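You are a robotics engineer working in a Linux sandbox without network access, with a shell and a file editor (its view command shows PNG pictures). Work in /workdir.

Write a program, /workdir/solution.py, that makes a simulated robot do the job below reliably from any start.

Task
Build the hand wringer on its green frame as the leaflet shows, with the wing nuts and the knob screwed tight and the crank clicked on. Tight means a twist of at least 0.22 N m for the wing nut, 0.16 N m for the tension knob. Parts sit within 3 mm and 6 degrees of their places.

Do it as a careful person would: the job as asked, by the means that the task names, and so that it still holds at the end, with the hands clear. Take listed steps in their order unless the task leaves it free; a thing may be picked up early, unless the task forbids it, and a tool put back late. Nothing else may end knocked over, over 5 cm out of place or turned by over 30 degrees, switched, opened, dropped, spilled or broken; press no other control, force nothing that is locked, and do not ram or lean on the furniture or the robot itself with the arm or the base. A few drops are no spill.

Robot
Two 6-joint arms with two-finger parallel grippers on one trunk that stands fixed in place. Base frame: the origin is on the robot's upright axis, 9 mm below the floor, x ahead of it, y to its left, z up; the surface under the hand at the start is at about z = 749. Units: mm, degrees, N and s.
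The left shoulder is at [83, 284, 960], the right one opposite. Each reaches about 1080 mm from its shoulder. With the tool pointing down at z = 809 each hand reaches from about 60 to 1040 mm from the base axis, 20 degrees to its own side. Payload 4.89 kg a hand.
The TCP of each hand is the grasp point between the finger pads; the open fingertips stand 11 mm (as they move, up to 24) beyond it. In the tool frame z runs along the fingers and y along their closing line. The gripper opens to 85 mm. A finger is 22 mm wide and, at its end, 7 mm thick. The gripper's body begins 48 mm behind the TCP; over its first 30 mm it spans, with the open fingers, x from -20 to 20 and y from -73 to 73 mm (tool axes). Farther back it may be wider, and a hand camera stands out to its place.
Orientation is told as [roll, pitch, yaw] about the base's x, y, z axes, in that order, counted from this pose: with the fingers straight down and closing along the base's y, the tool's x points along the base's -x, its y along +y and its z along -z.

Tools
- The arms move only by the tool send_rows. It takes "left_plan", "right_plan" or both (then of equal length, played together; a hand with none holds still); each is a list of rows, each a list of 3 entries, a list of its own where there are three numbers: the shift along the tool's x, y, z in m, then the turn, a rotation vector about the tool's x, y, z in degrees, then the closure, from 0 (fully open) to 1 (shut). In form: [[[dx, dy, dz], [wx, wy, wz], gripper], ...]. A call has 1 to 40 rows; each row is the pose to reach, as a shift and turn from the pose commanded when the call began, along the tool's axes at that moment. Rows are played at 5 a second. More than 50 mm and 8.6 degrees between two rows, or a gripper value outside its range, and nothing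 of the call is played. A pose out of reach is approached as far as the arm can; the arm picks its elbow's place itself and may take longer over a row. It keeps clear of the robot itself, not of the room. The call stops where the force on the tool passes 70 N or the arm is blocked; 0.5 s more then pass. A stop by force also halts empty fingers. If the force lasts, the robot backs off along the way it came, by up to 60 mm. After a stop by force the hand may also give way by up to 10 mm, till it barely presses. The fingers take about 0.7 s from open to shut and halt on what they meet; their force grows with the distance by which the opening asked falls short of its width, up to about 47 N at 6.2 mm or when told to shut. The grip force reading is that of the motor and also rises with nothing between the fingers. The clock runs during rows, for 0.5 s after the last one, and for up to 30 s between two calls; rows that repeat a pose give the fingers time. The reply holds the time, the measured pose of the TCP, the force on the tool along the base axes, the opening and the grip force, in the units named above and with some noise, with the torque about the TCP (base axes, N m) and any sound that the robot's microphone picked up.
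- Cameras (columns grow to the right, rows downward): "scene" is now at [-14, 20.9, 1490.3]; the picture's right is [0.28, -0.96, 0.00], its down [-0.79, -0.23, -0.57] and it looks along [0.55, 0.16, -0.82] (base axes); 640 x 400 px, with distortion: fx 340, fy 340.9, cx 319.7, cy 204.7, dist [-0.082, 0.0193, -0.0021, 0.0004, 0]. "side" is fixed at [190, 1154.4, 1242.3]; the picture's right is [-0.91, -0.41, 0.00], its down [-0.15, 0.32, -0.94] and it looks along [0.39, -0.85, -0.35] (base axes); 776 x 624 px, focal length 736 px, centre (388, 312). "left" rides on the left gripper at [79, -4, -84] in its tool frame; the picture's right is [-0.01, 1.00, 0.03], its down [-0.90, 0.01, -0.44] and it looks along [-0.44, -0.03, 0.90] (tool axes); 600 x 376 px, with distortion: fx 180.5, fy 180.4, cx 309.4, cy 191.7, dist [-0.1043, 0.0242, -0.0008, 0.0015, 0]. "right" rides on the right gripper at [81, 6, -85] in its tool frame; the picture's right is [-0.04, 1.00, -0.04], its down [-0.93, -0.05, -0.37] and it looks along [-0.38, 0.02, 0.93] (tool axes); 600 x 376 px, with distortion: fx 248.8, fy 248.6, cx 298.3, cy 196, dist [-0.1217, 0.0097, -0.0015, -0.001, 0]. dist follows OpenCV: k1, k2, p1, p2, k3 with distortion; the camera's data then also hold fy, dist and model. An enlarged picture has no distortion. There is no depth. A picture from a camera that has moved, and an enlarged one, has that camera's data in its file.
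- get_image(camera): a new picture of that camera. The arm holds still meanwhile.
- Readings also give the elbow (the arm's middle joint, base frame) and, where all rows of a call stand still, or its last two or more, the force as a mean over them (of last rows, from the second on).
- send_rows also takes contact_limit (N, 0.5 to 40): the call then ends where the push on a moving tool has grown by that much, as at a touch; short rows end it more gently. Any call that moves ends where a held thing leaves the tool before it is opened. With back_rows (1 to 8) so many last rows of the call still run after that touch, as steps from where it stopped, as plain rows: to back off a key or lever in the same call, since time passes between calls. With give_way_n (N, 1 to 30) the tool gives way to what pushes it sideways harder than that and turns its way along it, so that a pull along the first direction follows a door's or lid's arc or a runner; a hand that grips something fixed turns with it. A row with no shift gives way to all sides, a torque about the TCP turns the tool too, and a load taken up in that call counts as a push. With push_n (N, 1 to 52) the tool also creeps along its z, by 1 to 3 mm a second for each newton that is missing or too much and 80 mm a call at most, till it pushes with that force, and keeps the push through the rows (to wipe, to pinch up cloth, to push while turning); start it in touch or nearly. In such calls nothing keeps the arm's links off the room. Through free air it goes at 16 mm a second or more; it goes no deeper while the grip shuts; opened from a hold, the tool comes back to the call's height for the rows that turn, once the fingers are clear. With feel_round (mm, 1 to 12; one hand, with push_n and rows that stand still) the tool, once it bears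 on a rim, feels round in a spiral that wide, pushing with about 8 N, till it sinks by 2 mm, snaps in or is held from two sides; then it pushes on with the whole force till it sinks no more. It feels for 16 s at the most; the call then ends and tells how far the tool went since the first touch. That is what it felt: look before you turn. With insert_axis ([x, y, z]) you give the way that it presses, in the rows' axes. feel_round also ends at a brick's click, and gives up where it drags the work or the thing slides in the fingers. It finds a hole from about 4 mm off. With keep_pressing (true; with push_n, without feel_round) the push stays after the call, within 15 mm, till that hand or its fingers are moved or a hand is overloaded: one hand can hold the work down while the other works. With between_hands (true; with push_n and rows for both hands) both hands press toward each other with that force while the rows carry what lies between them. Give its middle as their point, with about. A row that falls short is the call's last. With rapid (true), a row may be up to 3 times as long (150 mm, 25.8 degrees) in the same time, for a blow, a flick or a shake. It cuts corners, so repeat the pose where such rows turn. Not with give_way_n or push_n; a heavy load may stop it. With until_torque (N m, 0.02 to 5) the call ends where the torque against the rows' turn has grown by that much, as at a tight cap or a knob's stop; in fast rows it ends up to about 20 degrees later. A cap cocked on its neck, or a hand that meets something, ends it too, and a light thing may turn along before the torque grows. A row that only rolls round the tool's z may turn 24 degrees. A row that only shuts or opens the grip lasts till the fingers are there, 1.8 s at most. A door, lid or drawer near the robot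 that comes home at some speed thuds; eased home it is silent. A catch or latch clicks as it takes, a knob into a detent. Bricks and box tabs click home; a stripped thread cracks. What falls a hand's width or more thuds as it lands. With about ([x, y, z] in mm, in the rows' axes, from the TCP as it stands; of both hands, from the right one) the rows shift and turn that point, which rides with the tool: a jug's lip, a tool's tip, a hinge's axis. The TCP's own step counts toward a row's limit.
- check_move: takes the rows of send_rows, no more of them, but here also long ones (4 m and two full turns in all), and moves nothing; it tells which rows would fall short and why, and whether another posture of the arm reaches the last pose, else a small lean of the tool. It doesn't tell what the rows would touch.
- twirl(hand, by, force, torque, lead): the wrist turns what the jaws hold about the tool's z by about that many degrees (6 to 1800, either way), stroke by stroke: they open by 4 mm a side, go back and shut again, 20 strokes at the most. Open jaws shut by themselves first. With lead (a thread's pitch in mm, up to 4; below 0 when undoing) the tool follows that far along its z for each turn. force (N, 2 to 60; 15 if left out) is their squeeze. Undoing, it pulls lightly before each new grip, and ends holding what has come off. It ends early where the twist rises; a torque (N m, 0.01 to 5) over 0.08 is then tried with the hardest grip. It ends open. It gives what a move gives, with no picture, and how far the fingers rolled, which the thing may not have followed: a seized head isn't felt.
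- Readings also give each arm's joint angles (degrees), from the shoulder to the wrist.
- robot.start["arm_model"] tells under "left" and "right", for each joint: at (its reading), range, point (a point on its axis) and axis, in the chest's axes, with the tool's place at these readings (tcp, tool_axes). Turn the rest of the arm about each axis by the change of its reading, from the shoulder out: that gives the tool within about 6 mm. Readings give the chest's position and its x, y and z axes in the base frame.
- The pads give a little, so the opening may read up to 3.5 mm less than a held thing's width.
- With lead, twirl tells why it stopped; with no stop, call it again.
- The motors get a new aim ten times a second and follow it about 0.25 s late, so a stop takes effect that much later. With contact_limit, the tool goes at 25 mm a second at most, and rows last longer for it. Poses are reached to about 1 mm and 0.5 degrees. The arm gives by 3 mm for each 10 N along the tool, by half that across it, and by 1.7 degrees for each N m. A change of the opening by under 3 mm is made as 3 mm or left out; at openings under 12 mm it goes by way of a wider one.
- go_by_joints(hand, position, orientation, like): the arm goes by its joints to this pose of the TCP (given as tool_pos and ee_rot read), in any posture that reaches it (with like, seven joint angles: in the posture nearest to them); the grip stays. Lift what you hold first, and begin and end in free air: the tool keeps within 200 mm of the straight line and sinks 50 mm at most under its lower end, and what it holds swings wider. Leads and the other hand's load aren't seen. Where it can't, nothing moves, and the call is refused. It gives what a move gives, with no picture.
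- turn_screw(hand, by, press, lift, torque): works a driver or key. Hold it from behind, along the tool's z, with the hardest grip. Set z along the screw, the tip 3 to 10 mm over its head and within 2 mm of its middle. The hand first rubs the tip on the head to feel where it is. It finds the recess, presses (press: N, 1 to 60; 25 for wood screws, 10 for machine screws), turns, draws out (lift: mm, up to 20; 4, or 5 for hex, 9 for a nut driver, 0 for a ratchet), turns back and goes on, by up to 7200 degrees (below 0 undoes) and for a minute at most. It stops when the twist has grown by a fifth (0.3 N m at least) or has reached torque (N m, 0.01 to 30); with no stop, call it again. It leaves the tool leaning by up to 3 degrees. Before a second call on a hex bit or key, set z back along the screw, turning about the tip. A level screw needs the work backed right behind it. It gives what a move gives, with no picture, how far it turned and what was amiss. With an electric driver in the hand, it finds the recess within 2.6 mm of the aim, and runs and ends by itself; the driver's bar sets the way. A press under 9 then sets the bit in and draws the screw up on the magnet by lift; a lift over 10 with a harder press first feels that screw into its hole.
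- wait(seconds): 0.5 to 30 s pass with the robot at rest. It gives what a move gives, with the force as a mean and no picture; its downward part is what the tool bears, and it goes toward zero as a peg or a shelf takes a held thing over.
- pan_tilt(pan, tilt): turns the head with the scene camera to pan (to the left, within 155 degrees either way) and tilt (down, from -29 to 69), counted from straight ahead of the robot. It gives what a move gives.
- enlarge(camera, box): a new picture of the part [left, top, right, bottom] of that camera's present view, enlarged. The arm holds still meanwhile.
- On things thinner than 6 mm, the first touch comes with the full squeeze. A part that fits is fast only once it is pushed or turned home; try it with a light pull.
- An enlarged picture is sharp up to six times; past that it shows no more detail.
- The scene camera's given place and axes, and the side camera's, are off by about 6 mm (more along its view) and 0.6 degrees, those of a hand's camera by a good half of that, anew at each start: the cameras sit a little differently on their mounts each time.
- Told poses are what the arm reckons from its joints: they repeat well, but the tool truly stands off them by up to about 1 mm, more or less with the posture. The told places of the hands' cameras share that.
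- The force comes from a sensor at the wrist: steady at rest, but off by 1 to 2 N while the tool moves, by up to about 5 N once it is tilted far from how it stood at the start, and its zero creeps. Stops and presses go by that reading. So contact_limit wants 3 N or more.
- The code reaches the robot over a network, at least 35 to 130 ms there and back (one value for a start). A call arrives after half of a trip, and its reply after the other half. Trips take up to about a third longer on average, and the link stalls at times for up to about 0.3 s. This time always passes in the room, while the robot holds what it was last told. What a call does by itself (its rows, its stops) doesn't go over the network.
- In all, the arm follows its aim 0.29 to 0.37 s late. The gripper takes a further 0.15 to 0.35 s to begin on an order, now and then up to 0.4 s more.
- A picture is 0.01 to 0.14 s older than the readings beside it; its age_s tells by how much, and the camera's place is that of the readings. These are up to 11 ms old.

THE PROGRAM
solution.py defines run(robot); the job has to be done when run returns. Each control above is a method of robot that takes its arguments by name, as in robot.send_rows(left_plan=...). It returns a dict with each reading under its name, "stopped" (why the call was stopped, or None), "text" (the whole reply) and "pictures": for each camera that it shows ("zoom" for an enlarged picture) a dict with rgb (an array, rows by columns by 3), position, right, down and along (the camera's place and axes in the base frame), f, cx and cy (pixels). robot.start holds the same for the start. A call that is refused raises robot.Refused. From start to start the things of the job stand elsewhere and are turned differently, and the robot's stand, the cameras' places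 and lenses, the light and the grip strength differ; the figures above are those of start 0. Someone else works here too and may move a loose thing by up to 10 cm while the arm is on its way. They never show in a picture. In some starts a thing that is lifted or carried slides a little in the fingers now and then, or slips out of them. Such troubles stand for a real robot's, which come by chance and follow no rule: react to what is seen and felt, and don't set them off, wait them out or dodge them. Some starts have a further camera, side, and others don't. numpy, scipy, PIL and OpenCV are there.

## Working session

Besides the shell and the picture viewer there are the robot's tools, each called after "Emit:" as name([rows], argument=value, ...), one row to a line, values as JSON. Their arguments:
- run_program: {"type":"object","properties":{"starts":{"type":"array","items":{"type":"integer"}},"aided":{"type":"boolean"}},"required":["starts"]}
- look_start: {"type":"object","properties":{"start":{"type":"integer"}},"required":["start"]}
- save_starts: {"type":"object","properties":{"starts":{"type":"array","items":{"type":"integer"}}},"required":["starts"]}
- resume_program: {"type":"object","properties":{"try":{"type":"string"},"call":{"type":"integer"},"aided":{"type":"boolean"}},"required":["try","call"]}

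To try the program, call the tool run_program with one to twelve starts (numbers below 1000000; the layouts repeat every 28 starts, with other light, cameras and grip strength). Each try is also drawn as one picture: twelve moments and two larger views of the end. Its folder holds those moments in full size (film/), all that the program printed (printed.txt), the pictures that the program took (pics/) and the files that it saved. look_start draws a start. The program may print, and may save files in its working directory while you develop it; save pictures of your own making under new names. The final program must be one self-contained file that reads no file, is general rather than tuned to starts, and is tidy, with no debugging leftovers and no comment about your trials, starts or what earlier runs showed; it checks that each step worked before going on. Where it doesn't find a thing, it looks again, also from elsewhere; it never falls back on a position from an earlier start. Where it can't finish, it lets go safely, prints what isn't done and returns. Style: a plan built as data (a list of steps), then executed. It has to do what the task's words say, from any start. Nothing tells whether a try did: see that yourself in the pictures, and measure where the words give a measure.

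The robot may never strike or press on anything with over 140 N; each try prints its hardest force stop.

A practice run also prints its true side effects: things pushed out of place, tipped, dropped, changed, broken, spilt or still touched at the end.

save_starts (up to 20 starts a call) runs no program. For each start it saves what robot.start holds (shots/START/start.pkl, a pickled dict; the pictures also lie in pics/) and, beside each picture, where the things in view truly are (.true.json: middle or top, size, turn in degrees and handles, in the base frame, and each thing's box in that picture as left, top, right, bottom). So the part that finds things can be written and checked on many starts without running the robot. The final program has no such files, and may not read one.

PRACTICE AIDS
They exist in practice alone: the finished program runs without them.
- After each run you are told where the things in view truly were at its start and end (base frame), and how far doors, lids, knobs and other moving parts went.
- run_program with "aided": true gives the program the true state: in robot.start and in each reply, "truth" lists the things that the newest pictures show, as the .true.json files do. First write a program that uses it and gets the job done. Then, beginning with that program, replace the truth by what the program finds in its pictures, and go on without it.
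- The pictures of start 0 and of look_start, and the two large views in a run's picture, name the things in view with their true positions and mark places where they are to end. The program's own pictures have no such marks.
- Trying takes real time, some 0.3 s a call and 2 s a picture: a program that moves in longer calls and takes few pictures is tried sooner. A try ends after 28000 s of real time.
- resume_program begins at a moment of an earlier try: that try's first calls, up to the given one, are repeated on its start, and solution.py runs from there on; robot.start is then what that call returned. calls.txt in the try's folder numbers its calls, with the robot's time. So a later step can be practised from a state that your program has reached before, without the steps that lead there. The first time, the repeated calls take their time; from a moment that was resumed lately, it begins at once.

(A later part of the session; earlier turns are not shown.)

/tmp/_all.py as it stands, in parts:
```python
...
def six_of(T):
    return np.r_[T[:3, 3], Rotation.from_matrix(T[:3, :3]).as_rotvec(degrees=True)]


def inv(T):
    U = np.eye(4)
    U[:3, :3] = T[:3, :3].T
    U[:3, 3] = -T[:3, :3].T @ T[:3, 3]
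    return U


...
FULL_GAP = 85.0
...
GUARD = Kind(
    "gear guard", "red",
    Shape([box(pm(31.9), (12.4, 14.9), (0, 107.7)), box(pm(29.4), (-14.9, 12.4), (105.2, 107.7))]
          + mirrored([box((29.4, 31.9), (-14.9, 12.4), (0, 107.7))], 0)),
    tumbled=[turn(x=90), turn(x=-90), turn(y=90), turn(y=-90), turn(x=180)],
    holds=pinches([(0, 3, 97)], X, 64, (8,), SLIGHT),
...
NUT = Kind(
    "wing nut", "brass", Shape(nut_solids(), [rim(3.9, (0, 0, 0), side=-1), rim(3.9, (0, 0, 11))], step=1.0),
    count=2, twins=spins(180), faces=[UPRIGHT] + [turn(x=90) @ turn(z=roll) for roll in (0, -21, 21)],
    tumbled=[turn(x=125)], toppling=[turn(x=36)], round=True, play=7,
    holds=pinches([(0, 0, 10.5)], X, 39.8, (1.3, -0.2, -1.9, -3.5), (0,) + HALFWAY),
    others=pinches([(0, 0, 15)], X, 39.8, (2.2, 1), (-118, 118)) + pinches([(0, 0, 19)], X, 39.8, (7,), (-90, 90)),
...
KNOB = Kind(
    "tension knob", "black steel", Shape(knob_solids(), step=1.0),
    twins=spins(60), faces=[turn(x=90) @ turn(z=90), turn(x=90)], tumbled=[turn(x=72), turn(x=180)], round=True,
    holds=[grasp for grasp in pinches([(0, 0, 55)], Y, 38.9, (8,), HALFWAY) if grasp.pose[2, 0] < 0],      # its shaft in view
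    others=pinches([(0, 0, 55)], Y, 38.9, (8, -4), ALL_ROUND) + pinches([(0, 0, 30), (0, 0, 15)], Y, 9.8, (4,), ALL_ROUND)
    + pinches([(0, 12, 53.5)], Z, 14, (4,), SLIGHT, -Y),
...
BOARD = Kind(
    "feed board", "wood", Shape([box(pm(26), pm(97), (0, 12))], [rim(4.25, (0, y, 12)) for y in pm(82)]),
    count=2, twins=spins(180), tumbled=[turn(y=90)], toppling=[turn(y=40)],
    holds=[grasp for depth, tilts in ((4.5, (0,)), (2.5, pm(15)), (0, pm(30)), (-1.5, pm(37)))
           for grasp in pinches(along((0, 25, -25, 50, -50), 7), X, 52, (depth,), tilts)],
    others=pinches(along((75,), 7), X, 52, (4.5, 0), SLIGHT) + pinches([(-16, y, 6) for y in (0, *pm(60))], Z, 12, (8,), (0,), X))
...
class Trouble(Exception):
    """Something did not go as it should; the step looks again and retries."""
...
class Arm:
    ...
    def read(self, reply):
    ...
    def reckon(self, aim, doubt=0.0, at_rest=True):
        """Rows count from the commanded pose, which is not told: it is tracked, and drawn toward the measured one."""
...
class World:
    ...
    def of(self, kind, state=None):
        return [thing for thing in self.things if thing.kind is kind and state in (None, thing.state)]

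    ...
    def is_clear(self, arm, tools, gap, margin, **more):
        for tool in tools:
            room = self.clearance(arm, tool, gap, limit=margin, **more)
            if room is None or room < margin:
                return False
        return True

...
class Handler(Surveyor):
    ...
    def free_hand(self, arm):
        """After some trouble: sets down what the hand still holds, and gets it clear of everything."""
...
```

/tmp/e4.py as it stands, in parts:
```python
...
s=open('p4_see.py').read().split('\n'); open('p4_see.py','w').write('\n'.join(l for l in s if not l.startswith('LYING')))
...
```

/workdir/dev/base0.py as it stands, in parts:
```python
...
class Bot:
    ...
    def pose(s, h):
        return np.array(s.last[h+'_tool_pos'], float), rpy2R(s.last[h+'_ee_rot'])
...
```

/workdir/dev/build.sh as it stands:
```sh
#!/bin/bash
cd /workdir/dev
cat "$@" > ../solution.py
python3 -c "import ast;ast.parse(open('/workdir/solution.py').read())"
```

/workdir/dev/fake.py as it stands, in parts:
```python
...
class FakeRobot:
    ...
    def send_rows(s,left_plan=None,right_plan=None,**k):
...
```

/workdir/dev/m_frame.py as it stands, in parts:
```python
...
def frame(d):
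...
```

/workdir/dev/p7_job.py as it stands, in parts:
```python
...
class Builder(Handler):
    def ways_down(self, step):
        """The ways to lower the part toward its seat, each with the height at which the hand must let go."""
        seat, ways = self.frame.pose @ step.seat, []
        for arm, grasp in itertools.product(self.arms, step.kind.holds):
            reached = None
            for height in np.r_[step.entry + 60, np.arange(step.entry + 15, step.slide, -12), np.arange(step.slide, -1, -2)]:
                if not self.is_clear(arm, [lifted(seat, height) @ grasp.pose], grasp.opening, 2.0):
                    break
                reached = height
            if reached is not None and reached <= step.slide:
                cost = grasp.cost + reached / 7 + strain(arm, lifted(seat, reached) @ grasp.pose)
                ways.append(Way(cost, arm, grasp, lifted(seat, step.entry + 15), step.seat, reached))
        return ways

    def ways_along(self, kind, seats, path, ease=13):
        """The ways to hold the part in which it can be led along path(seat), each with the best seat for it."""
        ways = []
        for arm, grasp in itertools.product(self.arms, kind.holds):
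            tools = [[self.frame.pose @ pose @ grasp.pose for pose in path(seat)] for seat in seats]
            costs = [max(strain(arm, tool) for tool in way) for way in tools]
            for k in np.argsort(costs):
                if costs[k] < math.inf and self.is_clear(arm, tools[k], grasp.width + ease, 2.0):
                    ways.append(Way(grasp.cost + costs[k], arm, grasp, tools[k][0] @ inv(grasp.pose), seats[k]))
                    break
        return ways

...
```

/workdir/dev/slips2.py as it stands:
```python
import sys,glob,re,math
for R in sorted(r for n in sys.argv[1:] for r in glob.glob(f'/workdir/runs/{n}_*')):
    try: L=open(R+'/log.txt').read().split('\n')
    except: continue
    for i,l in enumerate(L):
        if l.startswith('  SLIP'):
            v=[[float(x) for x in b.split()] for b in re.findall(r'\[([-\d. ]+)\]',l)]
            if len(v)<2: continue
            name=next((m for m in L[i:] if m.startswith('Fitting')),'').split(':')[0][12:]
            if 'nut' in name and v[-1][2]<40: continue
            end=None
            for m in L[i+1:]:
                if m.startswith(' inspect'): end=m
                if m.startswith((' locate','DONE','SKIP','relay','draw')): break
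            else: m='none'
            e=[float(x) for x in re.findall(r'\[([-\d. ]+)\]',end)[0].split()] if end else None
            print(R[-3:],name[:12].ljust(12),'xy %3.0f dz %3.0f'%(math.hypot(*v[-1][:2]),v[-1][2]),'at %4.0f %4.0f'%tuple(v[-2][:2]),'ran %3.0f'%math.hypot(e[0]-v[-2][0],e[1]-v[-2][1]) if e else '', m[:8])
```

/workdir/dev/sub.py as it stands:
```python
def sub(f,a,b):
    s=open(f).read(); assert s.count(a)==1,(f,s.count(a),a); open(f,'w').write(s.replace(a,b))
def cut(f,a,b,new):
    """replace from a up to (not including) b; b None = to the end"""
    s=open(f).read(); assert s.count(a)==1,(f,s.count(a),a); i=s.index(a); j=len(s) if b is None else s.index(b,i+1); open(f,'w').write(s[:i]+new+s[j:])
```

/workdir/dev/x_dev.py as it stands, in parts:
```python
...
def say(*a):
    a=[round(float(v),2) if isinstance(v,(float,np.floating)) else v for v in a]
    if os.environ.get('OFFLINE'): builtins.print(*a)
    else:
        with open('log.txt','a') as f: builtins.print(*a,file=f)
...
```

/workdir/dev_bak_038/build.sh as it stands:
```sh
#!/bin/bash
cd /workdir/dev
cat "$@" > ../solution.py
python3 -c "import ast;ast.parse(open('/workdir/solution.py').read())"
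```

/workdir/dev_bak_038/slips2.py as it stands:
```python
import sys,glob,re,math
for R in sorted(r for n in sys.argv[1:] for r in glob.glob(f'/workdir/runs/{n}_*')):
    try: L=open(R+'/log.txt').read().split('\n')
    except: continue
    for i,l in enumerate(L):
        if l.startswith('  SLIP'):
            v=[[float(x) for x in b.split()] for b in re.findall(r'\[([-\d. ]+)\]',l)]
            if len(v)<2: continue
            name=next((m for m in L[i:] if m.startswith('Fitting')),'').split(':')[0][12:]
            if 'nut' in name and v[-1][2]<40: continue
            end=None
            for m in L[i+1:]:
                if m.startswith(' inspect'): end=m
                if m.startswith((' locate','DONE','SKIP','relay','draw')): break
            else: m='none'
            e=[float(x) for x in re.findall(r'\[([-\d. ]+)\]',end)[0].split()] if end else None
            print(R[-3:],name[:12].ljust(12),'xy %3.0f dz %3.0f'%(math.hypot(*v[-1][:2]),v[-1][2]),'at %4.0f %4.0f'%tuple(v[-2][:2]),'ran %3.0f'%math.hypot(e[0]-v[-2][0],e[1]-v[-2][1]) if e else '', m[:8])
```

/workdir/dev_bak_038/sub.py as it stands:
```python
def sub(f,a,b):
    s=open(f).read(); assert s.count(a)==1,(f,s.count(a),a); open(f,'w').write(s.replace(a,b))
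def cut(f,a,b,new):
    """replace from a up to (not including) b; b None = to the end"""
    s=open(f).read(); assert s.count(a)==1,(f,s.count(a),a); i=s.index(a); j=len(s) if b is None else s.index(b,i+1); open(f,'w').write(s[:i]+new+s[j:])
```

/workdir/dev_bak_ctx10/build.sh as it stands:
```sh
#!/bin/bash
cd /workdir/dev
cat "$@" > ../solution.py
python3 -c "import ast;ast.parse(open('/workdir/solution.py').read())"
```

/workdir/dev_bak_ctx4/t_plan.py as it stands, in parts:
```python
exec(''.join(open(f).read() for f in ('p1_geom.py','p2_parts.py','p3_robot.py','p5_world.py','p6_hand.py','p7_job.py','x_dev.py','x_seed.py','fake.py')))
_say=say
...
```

```bash
cd /workdir/dev; cat p3_robot.py; cat fake.py t_plan.py
```

```text
# ---------------------------------------------------------------- the arms and cameras

class Trouble(Exception):
    """Something did not go as it should; the step looks again and retries."""


class Missing(Trouble):
    """A part is nowhere to be seen."""


DOWN = turn(y=180)
SCATTER = np.diag([0.3, 0.3, 0.3, 0.2, 0.2, 0.2]) ** 2


def upright_tool(x, y, z, yaw=0.0):
    return shift(x, y, z) @ turn(z=yaw) @ DOWN


def between(A, B, length=40.0, angle=7.5):
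    """Poses in even steps from A (left out) to B."""
    d = six_of(inv(A) @ B)
    n = max(1, math.ceil(np.linalg.norm(d[:3]) / length), math.ceil(np.linalg.norm(d[3:]) / angle))
    return [A @ motion(d * k / n) for k in range(1, n + 1)]


def enlarged(robot, camera, view, points, margin):
    """An enlarged picture of the part of the view that holds the points."""
    near = np.atleast_2d(points)
    near = near[(near - view.pose[:3, 3]) @ view.pose[:3, 2] > 25]
    size = np.array([view.width, view.height], float)
    uv = np.clip(view.project(near), 0, size) if len(near) else np.array([[0, 0], size])
    pad = margin * view.scale(near.mean(0)) if len(near) else 0
    half = size / 2 * np.clip(((np.ptp(uv, axis=0) + 2 * pad) / size).max(), 1 / 6, 1)
    if half[0] > 0.42 * size[0]:
        return robot.get_image(camera=camera)["pictures"][camera]
    middle = np.clip((uv.min(0) + uv.max(0)) / 2, half, size - half)
    return robot.enlarge(camera=camera, box=[int(v) for v in np.r_[middle - half, middle + half]])["pictures"]["zoom"]


class Arm:
    def __init__(self, robot, name):
        self.robot, self.name = robot, name
        self.side = 1 if name == "left" else -1
        model = robot.start["arm_model"][name]
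        point, axis = np.array(model["point"]) + robot.start["chest position"], np.array(model["axis"])
        across, wrist = axis[1], point[6] + axis[6] * ((point[5] - point[6]) @ axis[6])
        self.shoulder = np.r_[point[0, :2], point[1, 2]]
        self.upper, self.fore, self.knuckle = (np.linalg.norm(np.cross(b - a, across)) for a, b in
                                               ((point[1], point[3]), (point[3], point[4]), (point[4], wrist)))
        self.offset = (wrist - point[0]) @ across
        self.hand = np.linalg.norm(np.array(model["tcp"]) + robot.start["chest position"] - wrist)
        self.sense = -np.sign(axis[6] @ (np.array(model["tcp"]) + robot.start["chest position"] - wrist))
        self.closure, self.load = 0.0, None
        self.barred = []          # places beyond which the wrist did not get
        self.leeway = 0           # by how much it may go beyond what is easy for it
        self.read(robot.start)
        self.aim, self.doubt = self.pose, 0.05 * SCATTER
        self.view = Picture(robot.start["pictures"][name])
        self.told_mount = inv(self.pose) @ self.view.pose
        self.mount = self.told_mount.copy()

    def read(self, reply):
        self.pose = shift(*reply[self.name + "_tool_pos"])
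        self.pose[:3, :3] = Rotation.from_euler("xyz", reply[self.name + "_ee_rot"], degrees=True).as_matrix() @ DOWN[:3, :3]
        self.gap = reply[self.name + "_finger_gap"]
        self.force = np.array(reply[self.name + "_contact_force"])
        self.torque = np.array(reply[self.name + "_wrist_torque"])
        self.spin = self.sense * reply[self.name + "_joint angles"][-1]
        self.reply = reply
        return reply

    def posture(self, tool):
        """For a pose of the tool: the arm's heading, the wrist's spin and points along the arm's last links,
        or None where the arm cannot take it with ease."""
        z = tool[:3, 2]
        wrist = tool[:3, 3] - self.hand * z
        span = wrist - self.shoulder
        if math.hypot(*span[:2]) < abs(self.offset) + 60 or (wrist[0] < 230 - self.leeway and abs(wrist[1]) < 300) \
                or any(np.linalg.norm(wrist - point) < 45 - self.leeway for point in self.barred):
            return None
        course = math.atan2(span[1], span[0]) - math.asin(self.offset / math.hypot(*span[:2]))
        ahead = np.array([math.cos(course), math.sin(course), 0])
        across = np.array([-ahead[1], ahead[0], 0])
        if abs(z @ across) > 0.93 + self.leeway / 3000:
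            return None
        link = unit(np.cross(z, across))
        knuckle = wrist - self.knuckle * link
        r, h = (knuckle - self.shoulder) @ ahead, knuckle[2] - self.shoulder[2]
        cosine = (r * r + h * h - self.upper ** 2 - self.fore ** 2) / (2 * self.upper * self.fore)
        if not -0.88 - self.leeway / 3000 < cosine < 0.975 + min(self.leeway, 45) / 3000:
            return None
        bend = math.acos(cosine)
        lean = math.atan2(r, h) - math.atan2(self.fore * math.sin(bend), self.upper + self.fore * cosine)
        pitch = math.degrees(lean + bend + math.atan2(link[2], link @ ahead))
        spin = math.degrees(math.atan2(-np.cross(link, tool[:3, 0]) @ -z, -link @ tool[:3, 0]))
        if not -55 < pitch < 262:
            return None
        elbow = self.shoulder + self.upper * (math.sin(lean) * ahead + math.cos(lean) * Z)
        forearm = knuckle - self.offset * across
        outward = -np.sign(self.offset) * across
        links = ((wrist + 45 * z, wrist - 20 * z), (wrist, knuckle - 20 * link), (knuckle, forearm + 25 * outward), (forearm, elbow))
        links = np.vstack([np.linspace(a, b, 2 + int(np.linalg.norm(a - b) / 35)) for a, b in links])
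        if np.linalg.norm(links[:, :2] - self.shoulder[:2] * [1, -1], axis=1).min() < 300 - self.leeway:
            return None
        return math.degrees(course), spin, links

    def reckon(self, aim, doubt=0.0, at_rest=True):
        """Rows count from the commanded pose, which is not told: it is tracked, and drawn toward the measured one."""
        step = inv(self.aim) @ aim
        carry = np.kron(np.eye(2), step[:3, :3].T)
        carry[:3, 3:] = step[:3, :3].T @ np.cross(np.radians(step[:3, 3]), np.eye(3))
        self.aim, self.doubt = aim, carry @ self.doubt @ carry.T + (doubt + 0.003) * SCATTER
        miss = six_of(inv(aim) @ self.pose)
        if np.linalg.norm(miss[:3]) > 12: say("  MISS", self.robot._n, miss, at_rest, self.force, self.reply[self.name + "_joint angles"])      # dev
        if at_rest and np.linalg.norm(self.force[:2]) < 4 and abs(self.force[2]) < 9:
            if miss @ np.linalg.solve(self.doubt + SCATTER, miss) > 40:
                self.doubt += 20 * SCATTER
            gain = self.doubt @ np.linalg.inv(self.doubt + SCATTER)
            self.aim, self.doubt = aim @ motion(gain @ miss), self.doubt - gain @ self.doubt

    def halted(self, expected):
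        """Whether the last call stopped early, as it might. Any other stop is trouble, and so is a load that is gone."""
        stopped = self.reply["stopped"] or ""
        if self.load and (self.gap < self.load.gap - 4 or "left the tool" in stopped):
            say("  SLIP", self.robot._n, stopped[:60], self.gap, self.load.gap, self.pose[:3, 3], self.pose[:3, 3] - self.load.thing.centre)      # dev
            raise Trouble("the %s slipped from the fingers" % self.load.thing.kind.name)
        if stopped and not expected:
            raise Trouble(stopped)
        return bool(stopped)

    def follow(self, poses, gap=None, settle=0, **stops):
        """Plays the poses, as rows; returns whether one of the stops ended them."""
        if gap is not None:
            self.closure = float(np.clip(1 - gap / FULL_GAP, 0, 1))
        poses = list(poses) + [poses[-1]] * settle
        while poses:
            back, rows = inv(self.aim), []
            for pose in poses[:40]:
                d = six_of(back @ pose)
                if np.linalg.norm(d[3:]) > 165:
                    break
                rows.append([(d[:3] / 1000).tolist(), d[3:].tolist(), self.closure])
            if self.read(self.robot.send_rows(**{self.name + "_plan": rows}, **stops))["stopped"]:
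                line = [T for a, b in zip([self.aim] + poses, poses[:len(rows)]) for T in between(a, b, 0.5, 0.5)]
                self.reckon(min(line, key=lambda T: sum(apart(T, self.pose))), 2)
            else:
                self.reckon(poses[len(rows) - 1], at_rest=len(rows) == len(poses))
            if self.halted(stops):
                return True
            if sum(apart(self.pose, poses[len(rows) - 1])) > 40:
                self.barred.append(self.pose[:3, 3] - self.hand * self.pose[:3, 2])
                self.reckon(self.pose, 2)
                raise Trouble("the %s arm fell short" % self.name)
            poses = poses[len(rows):]
            if poses:
                poses = between(self.aim, poses[0], 48, 8.4) + poses[1:]
        return False

    def move(self, goal, length=40.0, angle=7.5, **options):
        return self.follow(between(self.aim, goal, length, angle), **options)

    def settle_at(self, goal):
        """Goes gently to a nearby pose, exactly if it is in free air."""
        for _ in range(3):
            if self.move(goal, 5, 2, settle=1, contact_limit=12) or apart(self.pose, goal)[0] < 0.7:
                break

    def feel_to(self, goal, limit=6.0, length=3.0):
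        """Goes straight to the pose, slowly; returns whether the tool met something on the way."""
        return self.move(goal, length, 1.5, contact_limit=limit)

    def roll(self, angle, step=22.5, pitch=0.0, **stops):
        """Turns the tool about its own axis, along a thread of that pitch; returns whether a stop ended the turn."""
        count = max(1, math.ceil(abs(angle) / step))
        for turns in np.array_split(np.full(count, angle / count), math.ceil(count / 40)):
            before = self.spin
            rows = [[[0, 0, pitch * a / 360e3], [0, 0, a], self.closure] for a in turns.cumsum().tolist()]
            stopped = self.read(self.robot.send_rows(**{self.name + "_plan": rows}, **stops))["stopped"]
            done = before - self.spin if stopped else turns.sum()
            self.reckon(self.aim @ shift(z=pitch * done / 360) @ turn(z=done), 2 if stopped else 0)
            if self.halted(stops):
                return True
        return False

    def retreat(self, length=50):
        """Draws the hand back along its fingers, as far as the arm goes with ease."""
        poses = between(self.aim, self.aim @ shift(z=-length), 15)
        self.follow(poses[:2] + list(itertools.takewhile(self.posture, poses[2:])), settle=1)

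    def set_gap(self, gap):
        self.follow([self.aim], gap)

    def look(self, points, margin=12.0):
        self.view.pose = self.pose @ self.mount
        data = enlarged(self.robot, self.name, self.view, points, margin)
        tool = camera_pose(data) @ inv(self.told_mount)
        return Picture(data, tool @ self.mount, tool)

    def screen(self, picture):
        return gripper(round(min(max(self.gap, 0), FULL_GAP)), False), picture.tool
# offline stand-in: perfect motion, no pictures; used to test planning only
class FakeRobot:
    Refused=type('Refused',(Exception,),{})
    def __init__(s,n):
        s.start=pickle.load(open(f'/workdir/shots/{n}/start.pkl','rb')); s.state=dict(s.start); s.rows=0; s.calls=0; s.w=None; s._n=0
        s.T={}
        for a in ('left','right'):
            T=shift(*s.start[a+'_tool_pos']); T[:3,:3]=Rotation.from_euler('xyz',s.start[a+'_ee_rot'],degrees=True).as_matrix()@DOWN[:3,:3]; s.T[a]=T
    def send_rows(s,left_plan=None,right_plan=None,**k):
        s.calls+=1
        for a,rows in (('left',left_plan),('right',right_plan)):
            if not rows: continue
            assert len(rows)<=40
            P=[np.eye(4)]+[motion(np.r_[np.array(r[0])*1000,r[1]]) for r in rows]
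            for A,B in zip(P,P[1:]):
                d,an=apart(A,B); d6=six_of(inv(A)@B)
                assert d<=50.01 and (an<=8.6 or (d<.5 and an<=24 and np.linalg.norm(d6[3:5])<.3)),(d,an)
            s.rows+=len(rows); s.T[a]=s.T[a]@P[-1]
            s.state[a+'_tool_pos']=list(s.T[a][:3,3]); s.state[a+'_ee_rot']=list(Rotation.from_matrix((s.T[a]@inv(DOWN))[:3,:3]).as_euler('xyz',degrees=True))
            s.state[a+'_finger_gap']=max(85*(1-rows[-1][2]),getattr(s,'width',0))
        s.state['stopped']='touch' if k.get('contact_limit') and getattr(s,'touch',0) else None
        return dict(s.state)
    def wait(s,**k): return dict(s.state)
def faked(cls):
    class F(cls):
        def locate(s,arm,thing,*a): return True
        def pick(s,arm,thing,grasp): s.robot.width=grasp.width; super().pick(arm,thing,grasp)
        def measure_load(s,arm,also=()): return type('P',(),{'tool':np.eye(4)})
        def sight(s,arm,points): return s.frame.pose
        def sits(s,arm,thing,seat): thing.pose=seat; return True
        def stands(s,*a): return True
        def let_go(s,*a): s.robot.width=0; super().let_go(*a)
        def set_down(s,arm,rest):
            t=arm.load.thing; super().set_down(arm,rest)
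            if any(np.allclose(rest[2,:3],f[2,:3]) for f in t.kind.toppling): t.pose=shift(*rest[:2,3],s.table)@turn(z=heading(rest[:3,1])-90)@t.kind.faces[0]
        def draw_out(s,thing): s.drawn=thing; s.robot.width=5; return super().draw_out(thing)
        def find_again(s,*a):
            t=getattr(s,'drawn',None); s.drawn=None
            if t and t not in s.things: t.state='loose'; t.pose=lifted(t.pose,-4); s.things.append(t); return True
            return False
        def press_on(s,step,thing):
            seat = s.frame.pose @ step.seat
            s.prod(thing, apply(seat, [(0, -31, 0)]), seat[:3, 1] * [1, 1, 0])
    return F
# offline planning test: python3 t_plan.py sweep.pkl...
exec(open('/workdir/dev/lib.py').read()); exec(open('/workdir/dev/fake.py').read())
_say=say; LOG=[]
def say(*a):
    if a[0]=='==': LOG.append('%s:%s%.0f'%(a[1].split()[0][:5],a[2][0],a[3])+('@%d'%a[5] if len(a)>5 and a[5] else '')+('/%d'%a[4] if 'board' in a[1] else ''))
    if a[0]=='draw out': LOG.append('(DRAW%s%d,%.1f,%d)'%(a[2][0],a[3],a[4],a[5]))
    if a[0]=='relay': LOG.append('(R%s%s)'%(a[2][0],'' if a[7][2]>.99 else a[7].round(1)))
def dbg(*a): pass
Arm.look=lambda *a: None
World.screens=lambda *a: []
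def refine(v,s,pose,*a): return pose,1
KA={k.name:k for k in globals().values() if isinstance(k,Kind)}
def world(f):
    d=pickle.load(open(f,'rb')); r=FakeRobot(0); w=faked(Builder)(r)
    w.things=[Thing(KA[t[0]],t[1],t[2] if len(t)>2 else 'fixed' if t[0] in ('frame','leaflet','cradle') else 'loose') for t in d['things']]; w.frame=w.of(FRAME)[0]
    w.area=np.vstack([t.corners[:,:2] for t in w.things if t.kind is not LEAFLET]); return w
if __name__=='__main__':
  for f in sys.argv[1:]:
    w=world(f); LOG.clear(); t0=time.process_time()
    for step in PLAN:
        t=time.process_time()
        try:
            getattr(w,step.put)(step)
            if step.secure=='tighten':
                a,pa=w.way_over([t for t in w.of(step.kind,'fitted') if w.is_at(t,step)][0],w.arms); w.go(a,pa[0],53); w.go(a,pa[1]); LOG.append('T%s%.0f'%(a.name[0],np.linalg.norm(lean_and_yaw(pa[2])[0])))
            if step.secure and step.secure!='tighten': getattr(w,step.secure)(step,[t for t in w.of(step.kind,'fitted') if w.is_at(t,step)][0])
        except (Trouble,ValueError,IndexError) as e:
            LOG.append('FAIL[%s: %s]'%(step.kind.name,e))
            for a in w.arms: a.load=None
        t=time.process_time()-t
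        if t>8: LOG.append('cpu%d'%t)
    _say(f.split('/')[-2],[k.name for k in w.missing()],' '.join(LOG),'|',round(time.process_time()-t0),w.robot.rows)
```

```bash
cd /workdir/dev; cat t_tumble.py; python3 slips2.py 2>&1 | tail -45 | cut -c1-150
```

```text
# offline: every kind on every tumbled face, at a few random free places
import sys; ARG=sys.argv[1:]; sys.argv=['x']
exec(open('/workdir/dev/t_plan.py').read().replace("__name__=='__main__'","False"))
rng=np.random.default_rng(int(ARG[1]))
for i,st in enumerate(PLAN):
    if i and PLAN[i-1].kind is st.kind or (len(ARG)>2 and not any(a in st.kind.name for a in ARG[2:])): continue
    for j,face in enumerate(st.kind.tumbled):
        w=world(ARG[0]); LOG.clear()
        for s0 in PLAN[:i]:
            t=w.of(s0.kind,'loose')[0]; t.pose=w.frame.pose@s0.seat; t.state='fitted'
        for t in w.of(st.kind,'loose')[1:]: w.things.remove(t)
        t=w.of(st.kind,'loose')[0]; R=list(itertools.islice(w.rests(t,face),100)); t.pose=R[rng.integers(len(R))]
        t0=time.process_time()
        try: getattr(w,st.put)(st)
        except Trouble as e: LOG.append('FAIL %s'%e)
        _say(st.kind.name,j,face[2,:3].round(1),' '.join(LOG),round(time.process_time()-t0))
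```

```bash
cd /workdir/dev; PYTHONPATH=. python3 - <<'E'
from sub import *
sub('p7_job.py','''        seat, ways = self.frame.pose @ step.seat, []
        for arm, grasp''','''        seat, ways, spare = self.frame.pose @ step.seat, [], self.of(step.kind, "loose")
        for arm, grasp''')
sub('p7_job.py','''@ grasp.pose], grasp.opening, 2.0):''','''@ grasp.pose], grasp.opening, 2.0, skip=spare):''')
sub('p7_job.py','''self.is_clear(arm, tools[k], grasp.width + ease, 2.0):''','''self.is_clear(arm, tools[k], grasp.width + ease, 2.0, skip=self.of(kind, "loose")):''')
E
cat slips2.py | head -30; python3 slips2.py 031 032 033 034 035 036 037 038 039 2>&1 | cut -c1-150 | tail -50
```

```text
import sys,glob,re,math
for R in sorted(r for n in sys.argv[1:] for r in glob.glob(f'/workdir/runs/{n}_*')):
    try: L=open(R+'/log.txt').read().split('\n')
    except: continue
    for i,l in enumerate(L):
        if l.startswith('  SLIP'):
            v=[[float(x) for x in b.split()] for b in re.findall(r'\[([-\d. ]+)\]',l)]
            if len(v)<2: continue
            name=next((m for m in L[i:] if m.startswith('Fitting')),'').split(':')[0][12:]
            if 'nut' in name and v[-1][2]<40: continue
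            end=None
            for m in L[i+1:]:
                if m.startswith(' inspect'): end=m
                if m.startswith((' locate','DONE','SKIP','relay','draw')): break
            else: m='none'
            e=[float(x) for x in re.findall(r'\[([-\d. ]+)\]',end)[0].split()] if end else None
            print(R[-3:],name[:12].ljust(12),'xy %3.0f dz %3.0f'%(math.hypot(*v[-1][:2]),v[-1][2]),'at %4.0f %4.0f'%tuple(v[-2][:2]),'ran %3.0f'%math.hypot(e[0]-v[-2][0],e[1]-v[-2][1]) if e else '', m[:8])
200 crank        xy  30 dz  58 at  573  -96 ran  30  locate 
201 tension knob xy  36 dz  54 at  366 -146 ran 394 SKIPPED 
208 feed board   xy 506 dz 111 at  736  225  DONE fee
204              xy  16 dz  59 at  390 -130 ran  16  locate 
204              xy  15 dz  60 at  390  -99  none
209 drip pan     xy  22 dz  64 at  431  278 ran  21  locate 
209 grey roller  xy  12 dz 259 at  538  670 ran  33  locate 
209 coil spring  xy   0 dz  67 at  300  145 ran  16  locate 
209 feed board   xy   1 dz  70 at  517  -64 ran   0  locate 
212 feed board   xy 346 dz 214 at  419  175 ran  32  locate 
213 coil spring  xy 122 dz 267 at  390  -69 ran 244  locate 
213 coil spring  xy  11 dz  65 at  524  112 ran 202 SKIPPED 
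213 gear guard   xy   4 dz  99 at  496  277 ran 101 relay to
213 wing nut     xy 233 dz 259 at  591   19 ran 159 relay wi
216 wing nut     xy  13 dz 220 at  749 -180 ran 101 draw out
216 wing nut     xy 491 dz 233 at  813  144  DONE win
216 wing nut     xy 420 dz 263 at  784   79  DONE win
216 feed board   xy  75 dz  63 at  857 -141 ran  73 relay fe
216 feed board   xy   9 dz 207 at  776 -164 ran  12  locate 
217 pale bearing xy 150 dz 260 at  683  136 ran 152 relay pa
217 coil spring  xy   1 dz 259 at  594   -7 ran 152  locate 
217 wing nut     xy  12 dz  41 at  577   22 ran  68 relay wi
218 wing nut     xy 204 dz 230 at  810  109  DONE win
218 wing nut     xy 185 dz 260 at  792  104  DONE win
220 pale bearing xy  90 dz 259 at  527   24 ran 307 relay pa
220 wing nut     xy 203 dz 234 at  517   48 ran 179 SKIPPED 
220 wing nut     xy 181 dz 264 at  540   49 ran 187 SKIPPED 
221 wing nut     xy  14 dz  47 at  578   61 ran 104 relay wi
222 wing nut     xy 209 dz 233 at  584  125  DONE win
222 wing nut     xy 188 dz 262 at  564  133  DONE win
223 wing nut     xy 215 dz 234 at  607   92  DONE win
223 wing nut     xy 190 dz 264 at  584  104  DONE win
233 pressure bar xy   1 dz  65 at  678 -128 ran   2  locate 
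233 top bridge   xy   0 dz  61 at  580  107 ran   2  locate 
233 feed board   xy   0 dz  68 at  854  368 ran   1  locate 
211              xy  16 dz  70 at  596  -88 ran  78 none
231 grey roller  xy  12 dz  56 at  730  476 ran  11  locate 
231 feed board   xy   0 dz  62 at  738  346 ran   1  locate 
234 pressure bar xy   0 dz  66 at  737  536 ran   6  locate 
224 drip pan     xy 120 dz 171 at  624  240 ran  22  locate 
224 dark bearing xy 118 dz 264 at  621   78 ran  92 relay da
241 top bridge   xy   1 dz  47 at  381  162 ran   1  locate 
241 wing nut     xy  17 dz  47 at  664  -11 ran  18 relay wi
241 feed board   xy   0 dz 261 at  622  366 ran  12  locate 
241 feed board   xy   0 dz 158 at  583 -283 ran   4  locate 
242 drip pan     xy 142 dz  50 at  564  288   locate 
242 drip pan     xy   1 dz 251 at  563  266 ran   3 SKIPPED 
244 drip pan     xy  22 dz 223 at  563  226 ran   4  locate 
244 pressure bar xy   1 dz  66 at  747  534 ran   1  locate 
244 wing nut     xy  12 dz  60 at  671  -16 ran  86  locate 
```

```bash
cd /workdir/dev; cat > x_drop.py <<'E'

# ---- experiment: the program's own fingers are opened in mid-carry, to practise the recovery
import random
_follow=Arm.follow
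def _dropping(s,poses,gap=None,settle=0,**stops):
    poses=list(poses); load=s.load
    if load and not hasattr(load,'fate'): load.fate=random.random()
    lift=stops.get('contact_limit')==25
    if load and len(poses)>=3 and ((lift and load.fate<0.07) or (not stops and len(poses)>5 and 0.07<=load.fate<0.24)):
        load.fate=1; k=random.randrange(1 if lift else 0,len(poses)-1); k=min(k,30); back=inv(s.aim); rows=[]
        for i,p in enumerate(poses[:k+3]):
            d=six_of(back@p)
            if np.linalg.norm(d[3:])>165: break
            rows.append([(d[:3]/1000).tolist(),d[3:].tolist(),s.closure if i<k else float(np.clip(1-(load.gap+10)/FULL_GAP,0,1))])
        rows.append([rows[-1][0],rows[-1][1],float(np.clip(1-(load.gap+10)/FULL_GAP,0,1))])
        s.read(s.robot.send_rows(**{s.name+'_plan':rows})); s.reckon(poses[len(rows)-2]); s.load=None
        _follow(s,[s.aim],0); s.load=load
        say('  DROP',s.robot._n,load.thing.kind.name,s.gap,s.pose[:3,3],s.pose[:3,3]-load.thing.centre)
        raise Trouble('let drop')
    return _follow(s,poses,gap,settle,**stops)
Arm.follow=_dropping
def skipped(w,step):
    print('SKIPPED',step.kind.name)
    for a in w.arms:
        try: w.free_hand(a)
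        except Trouble: pass
    return step.kind in (NUT,KNOB,BOARD,GUARD)
_print=print
def print(*a,**k):
    if 'Fitting' in str(a[0]): say(*a)
    else: _print(*a,**k)
E
./build.sh $(cat PARTS) x_dev.py x_drop.py
```

```text
(no output)
```

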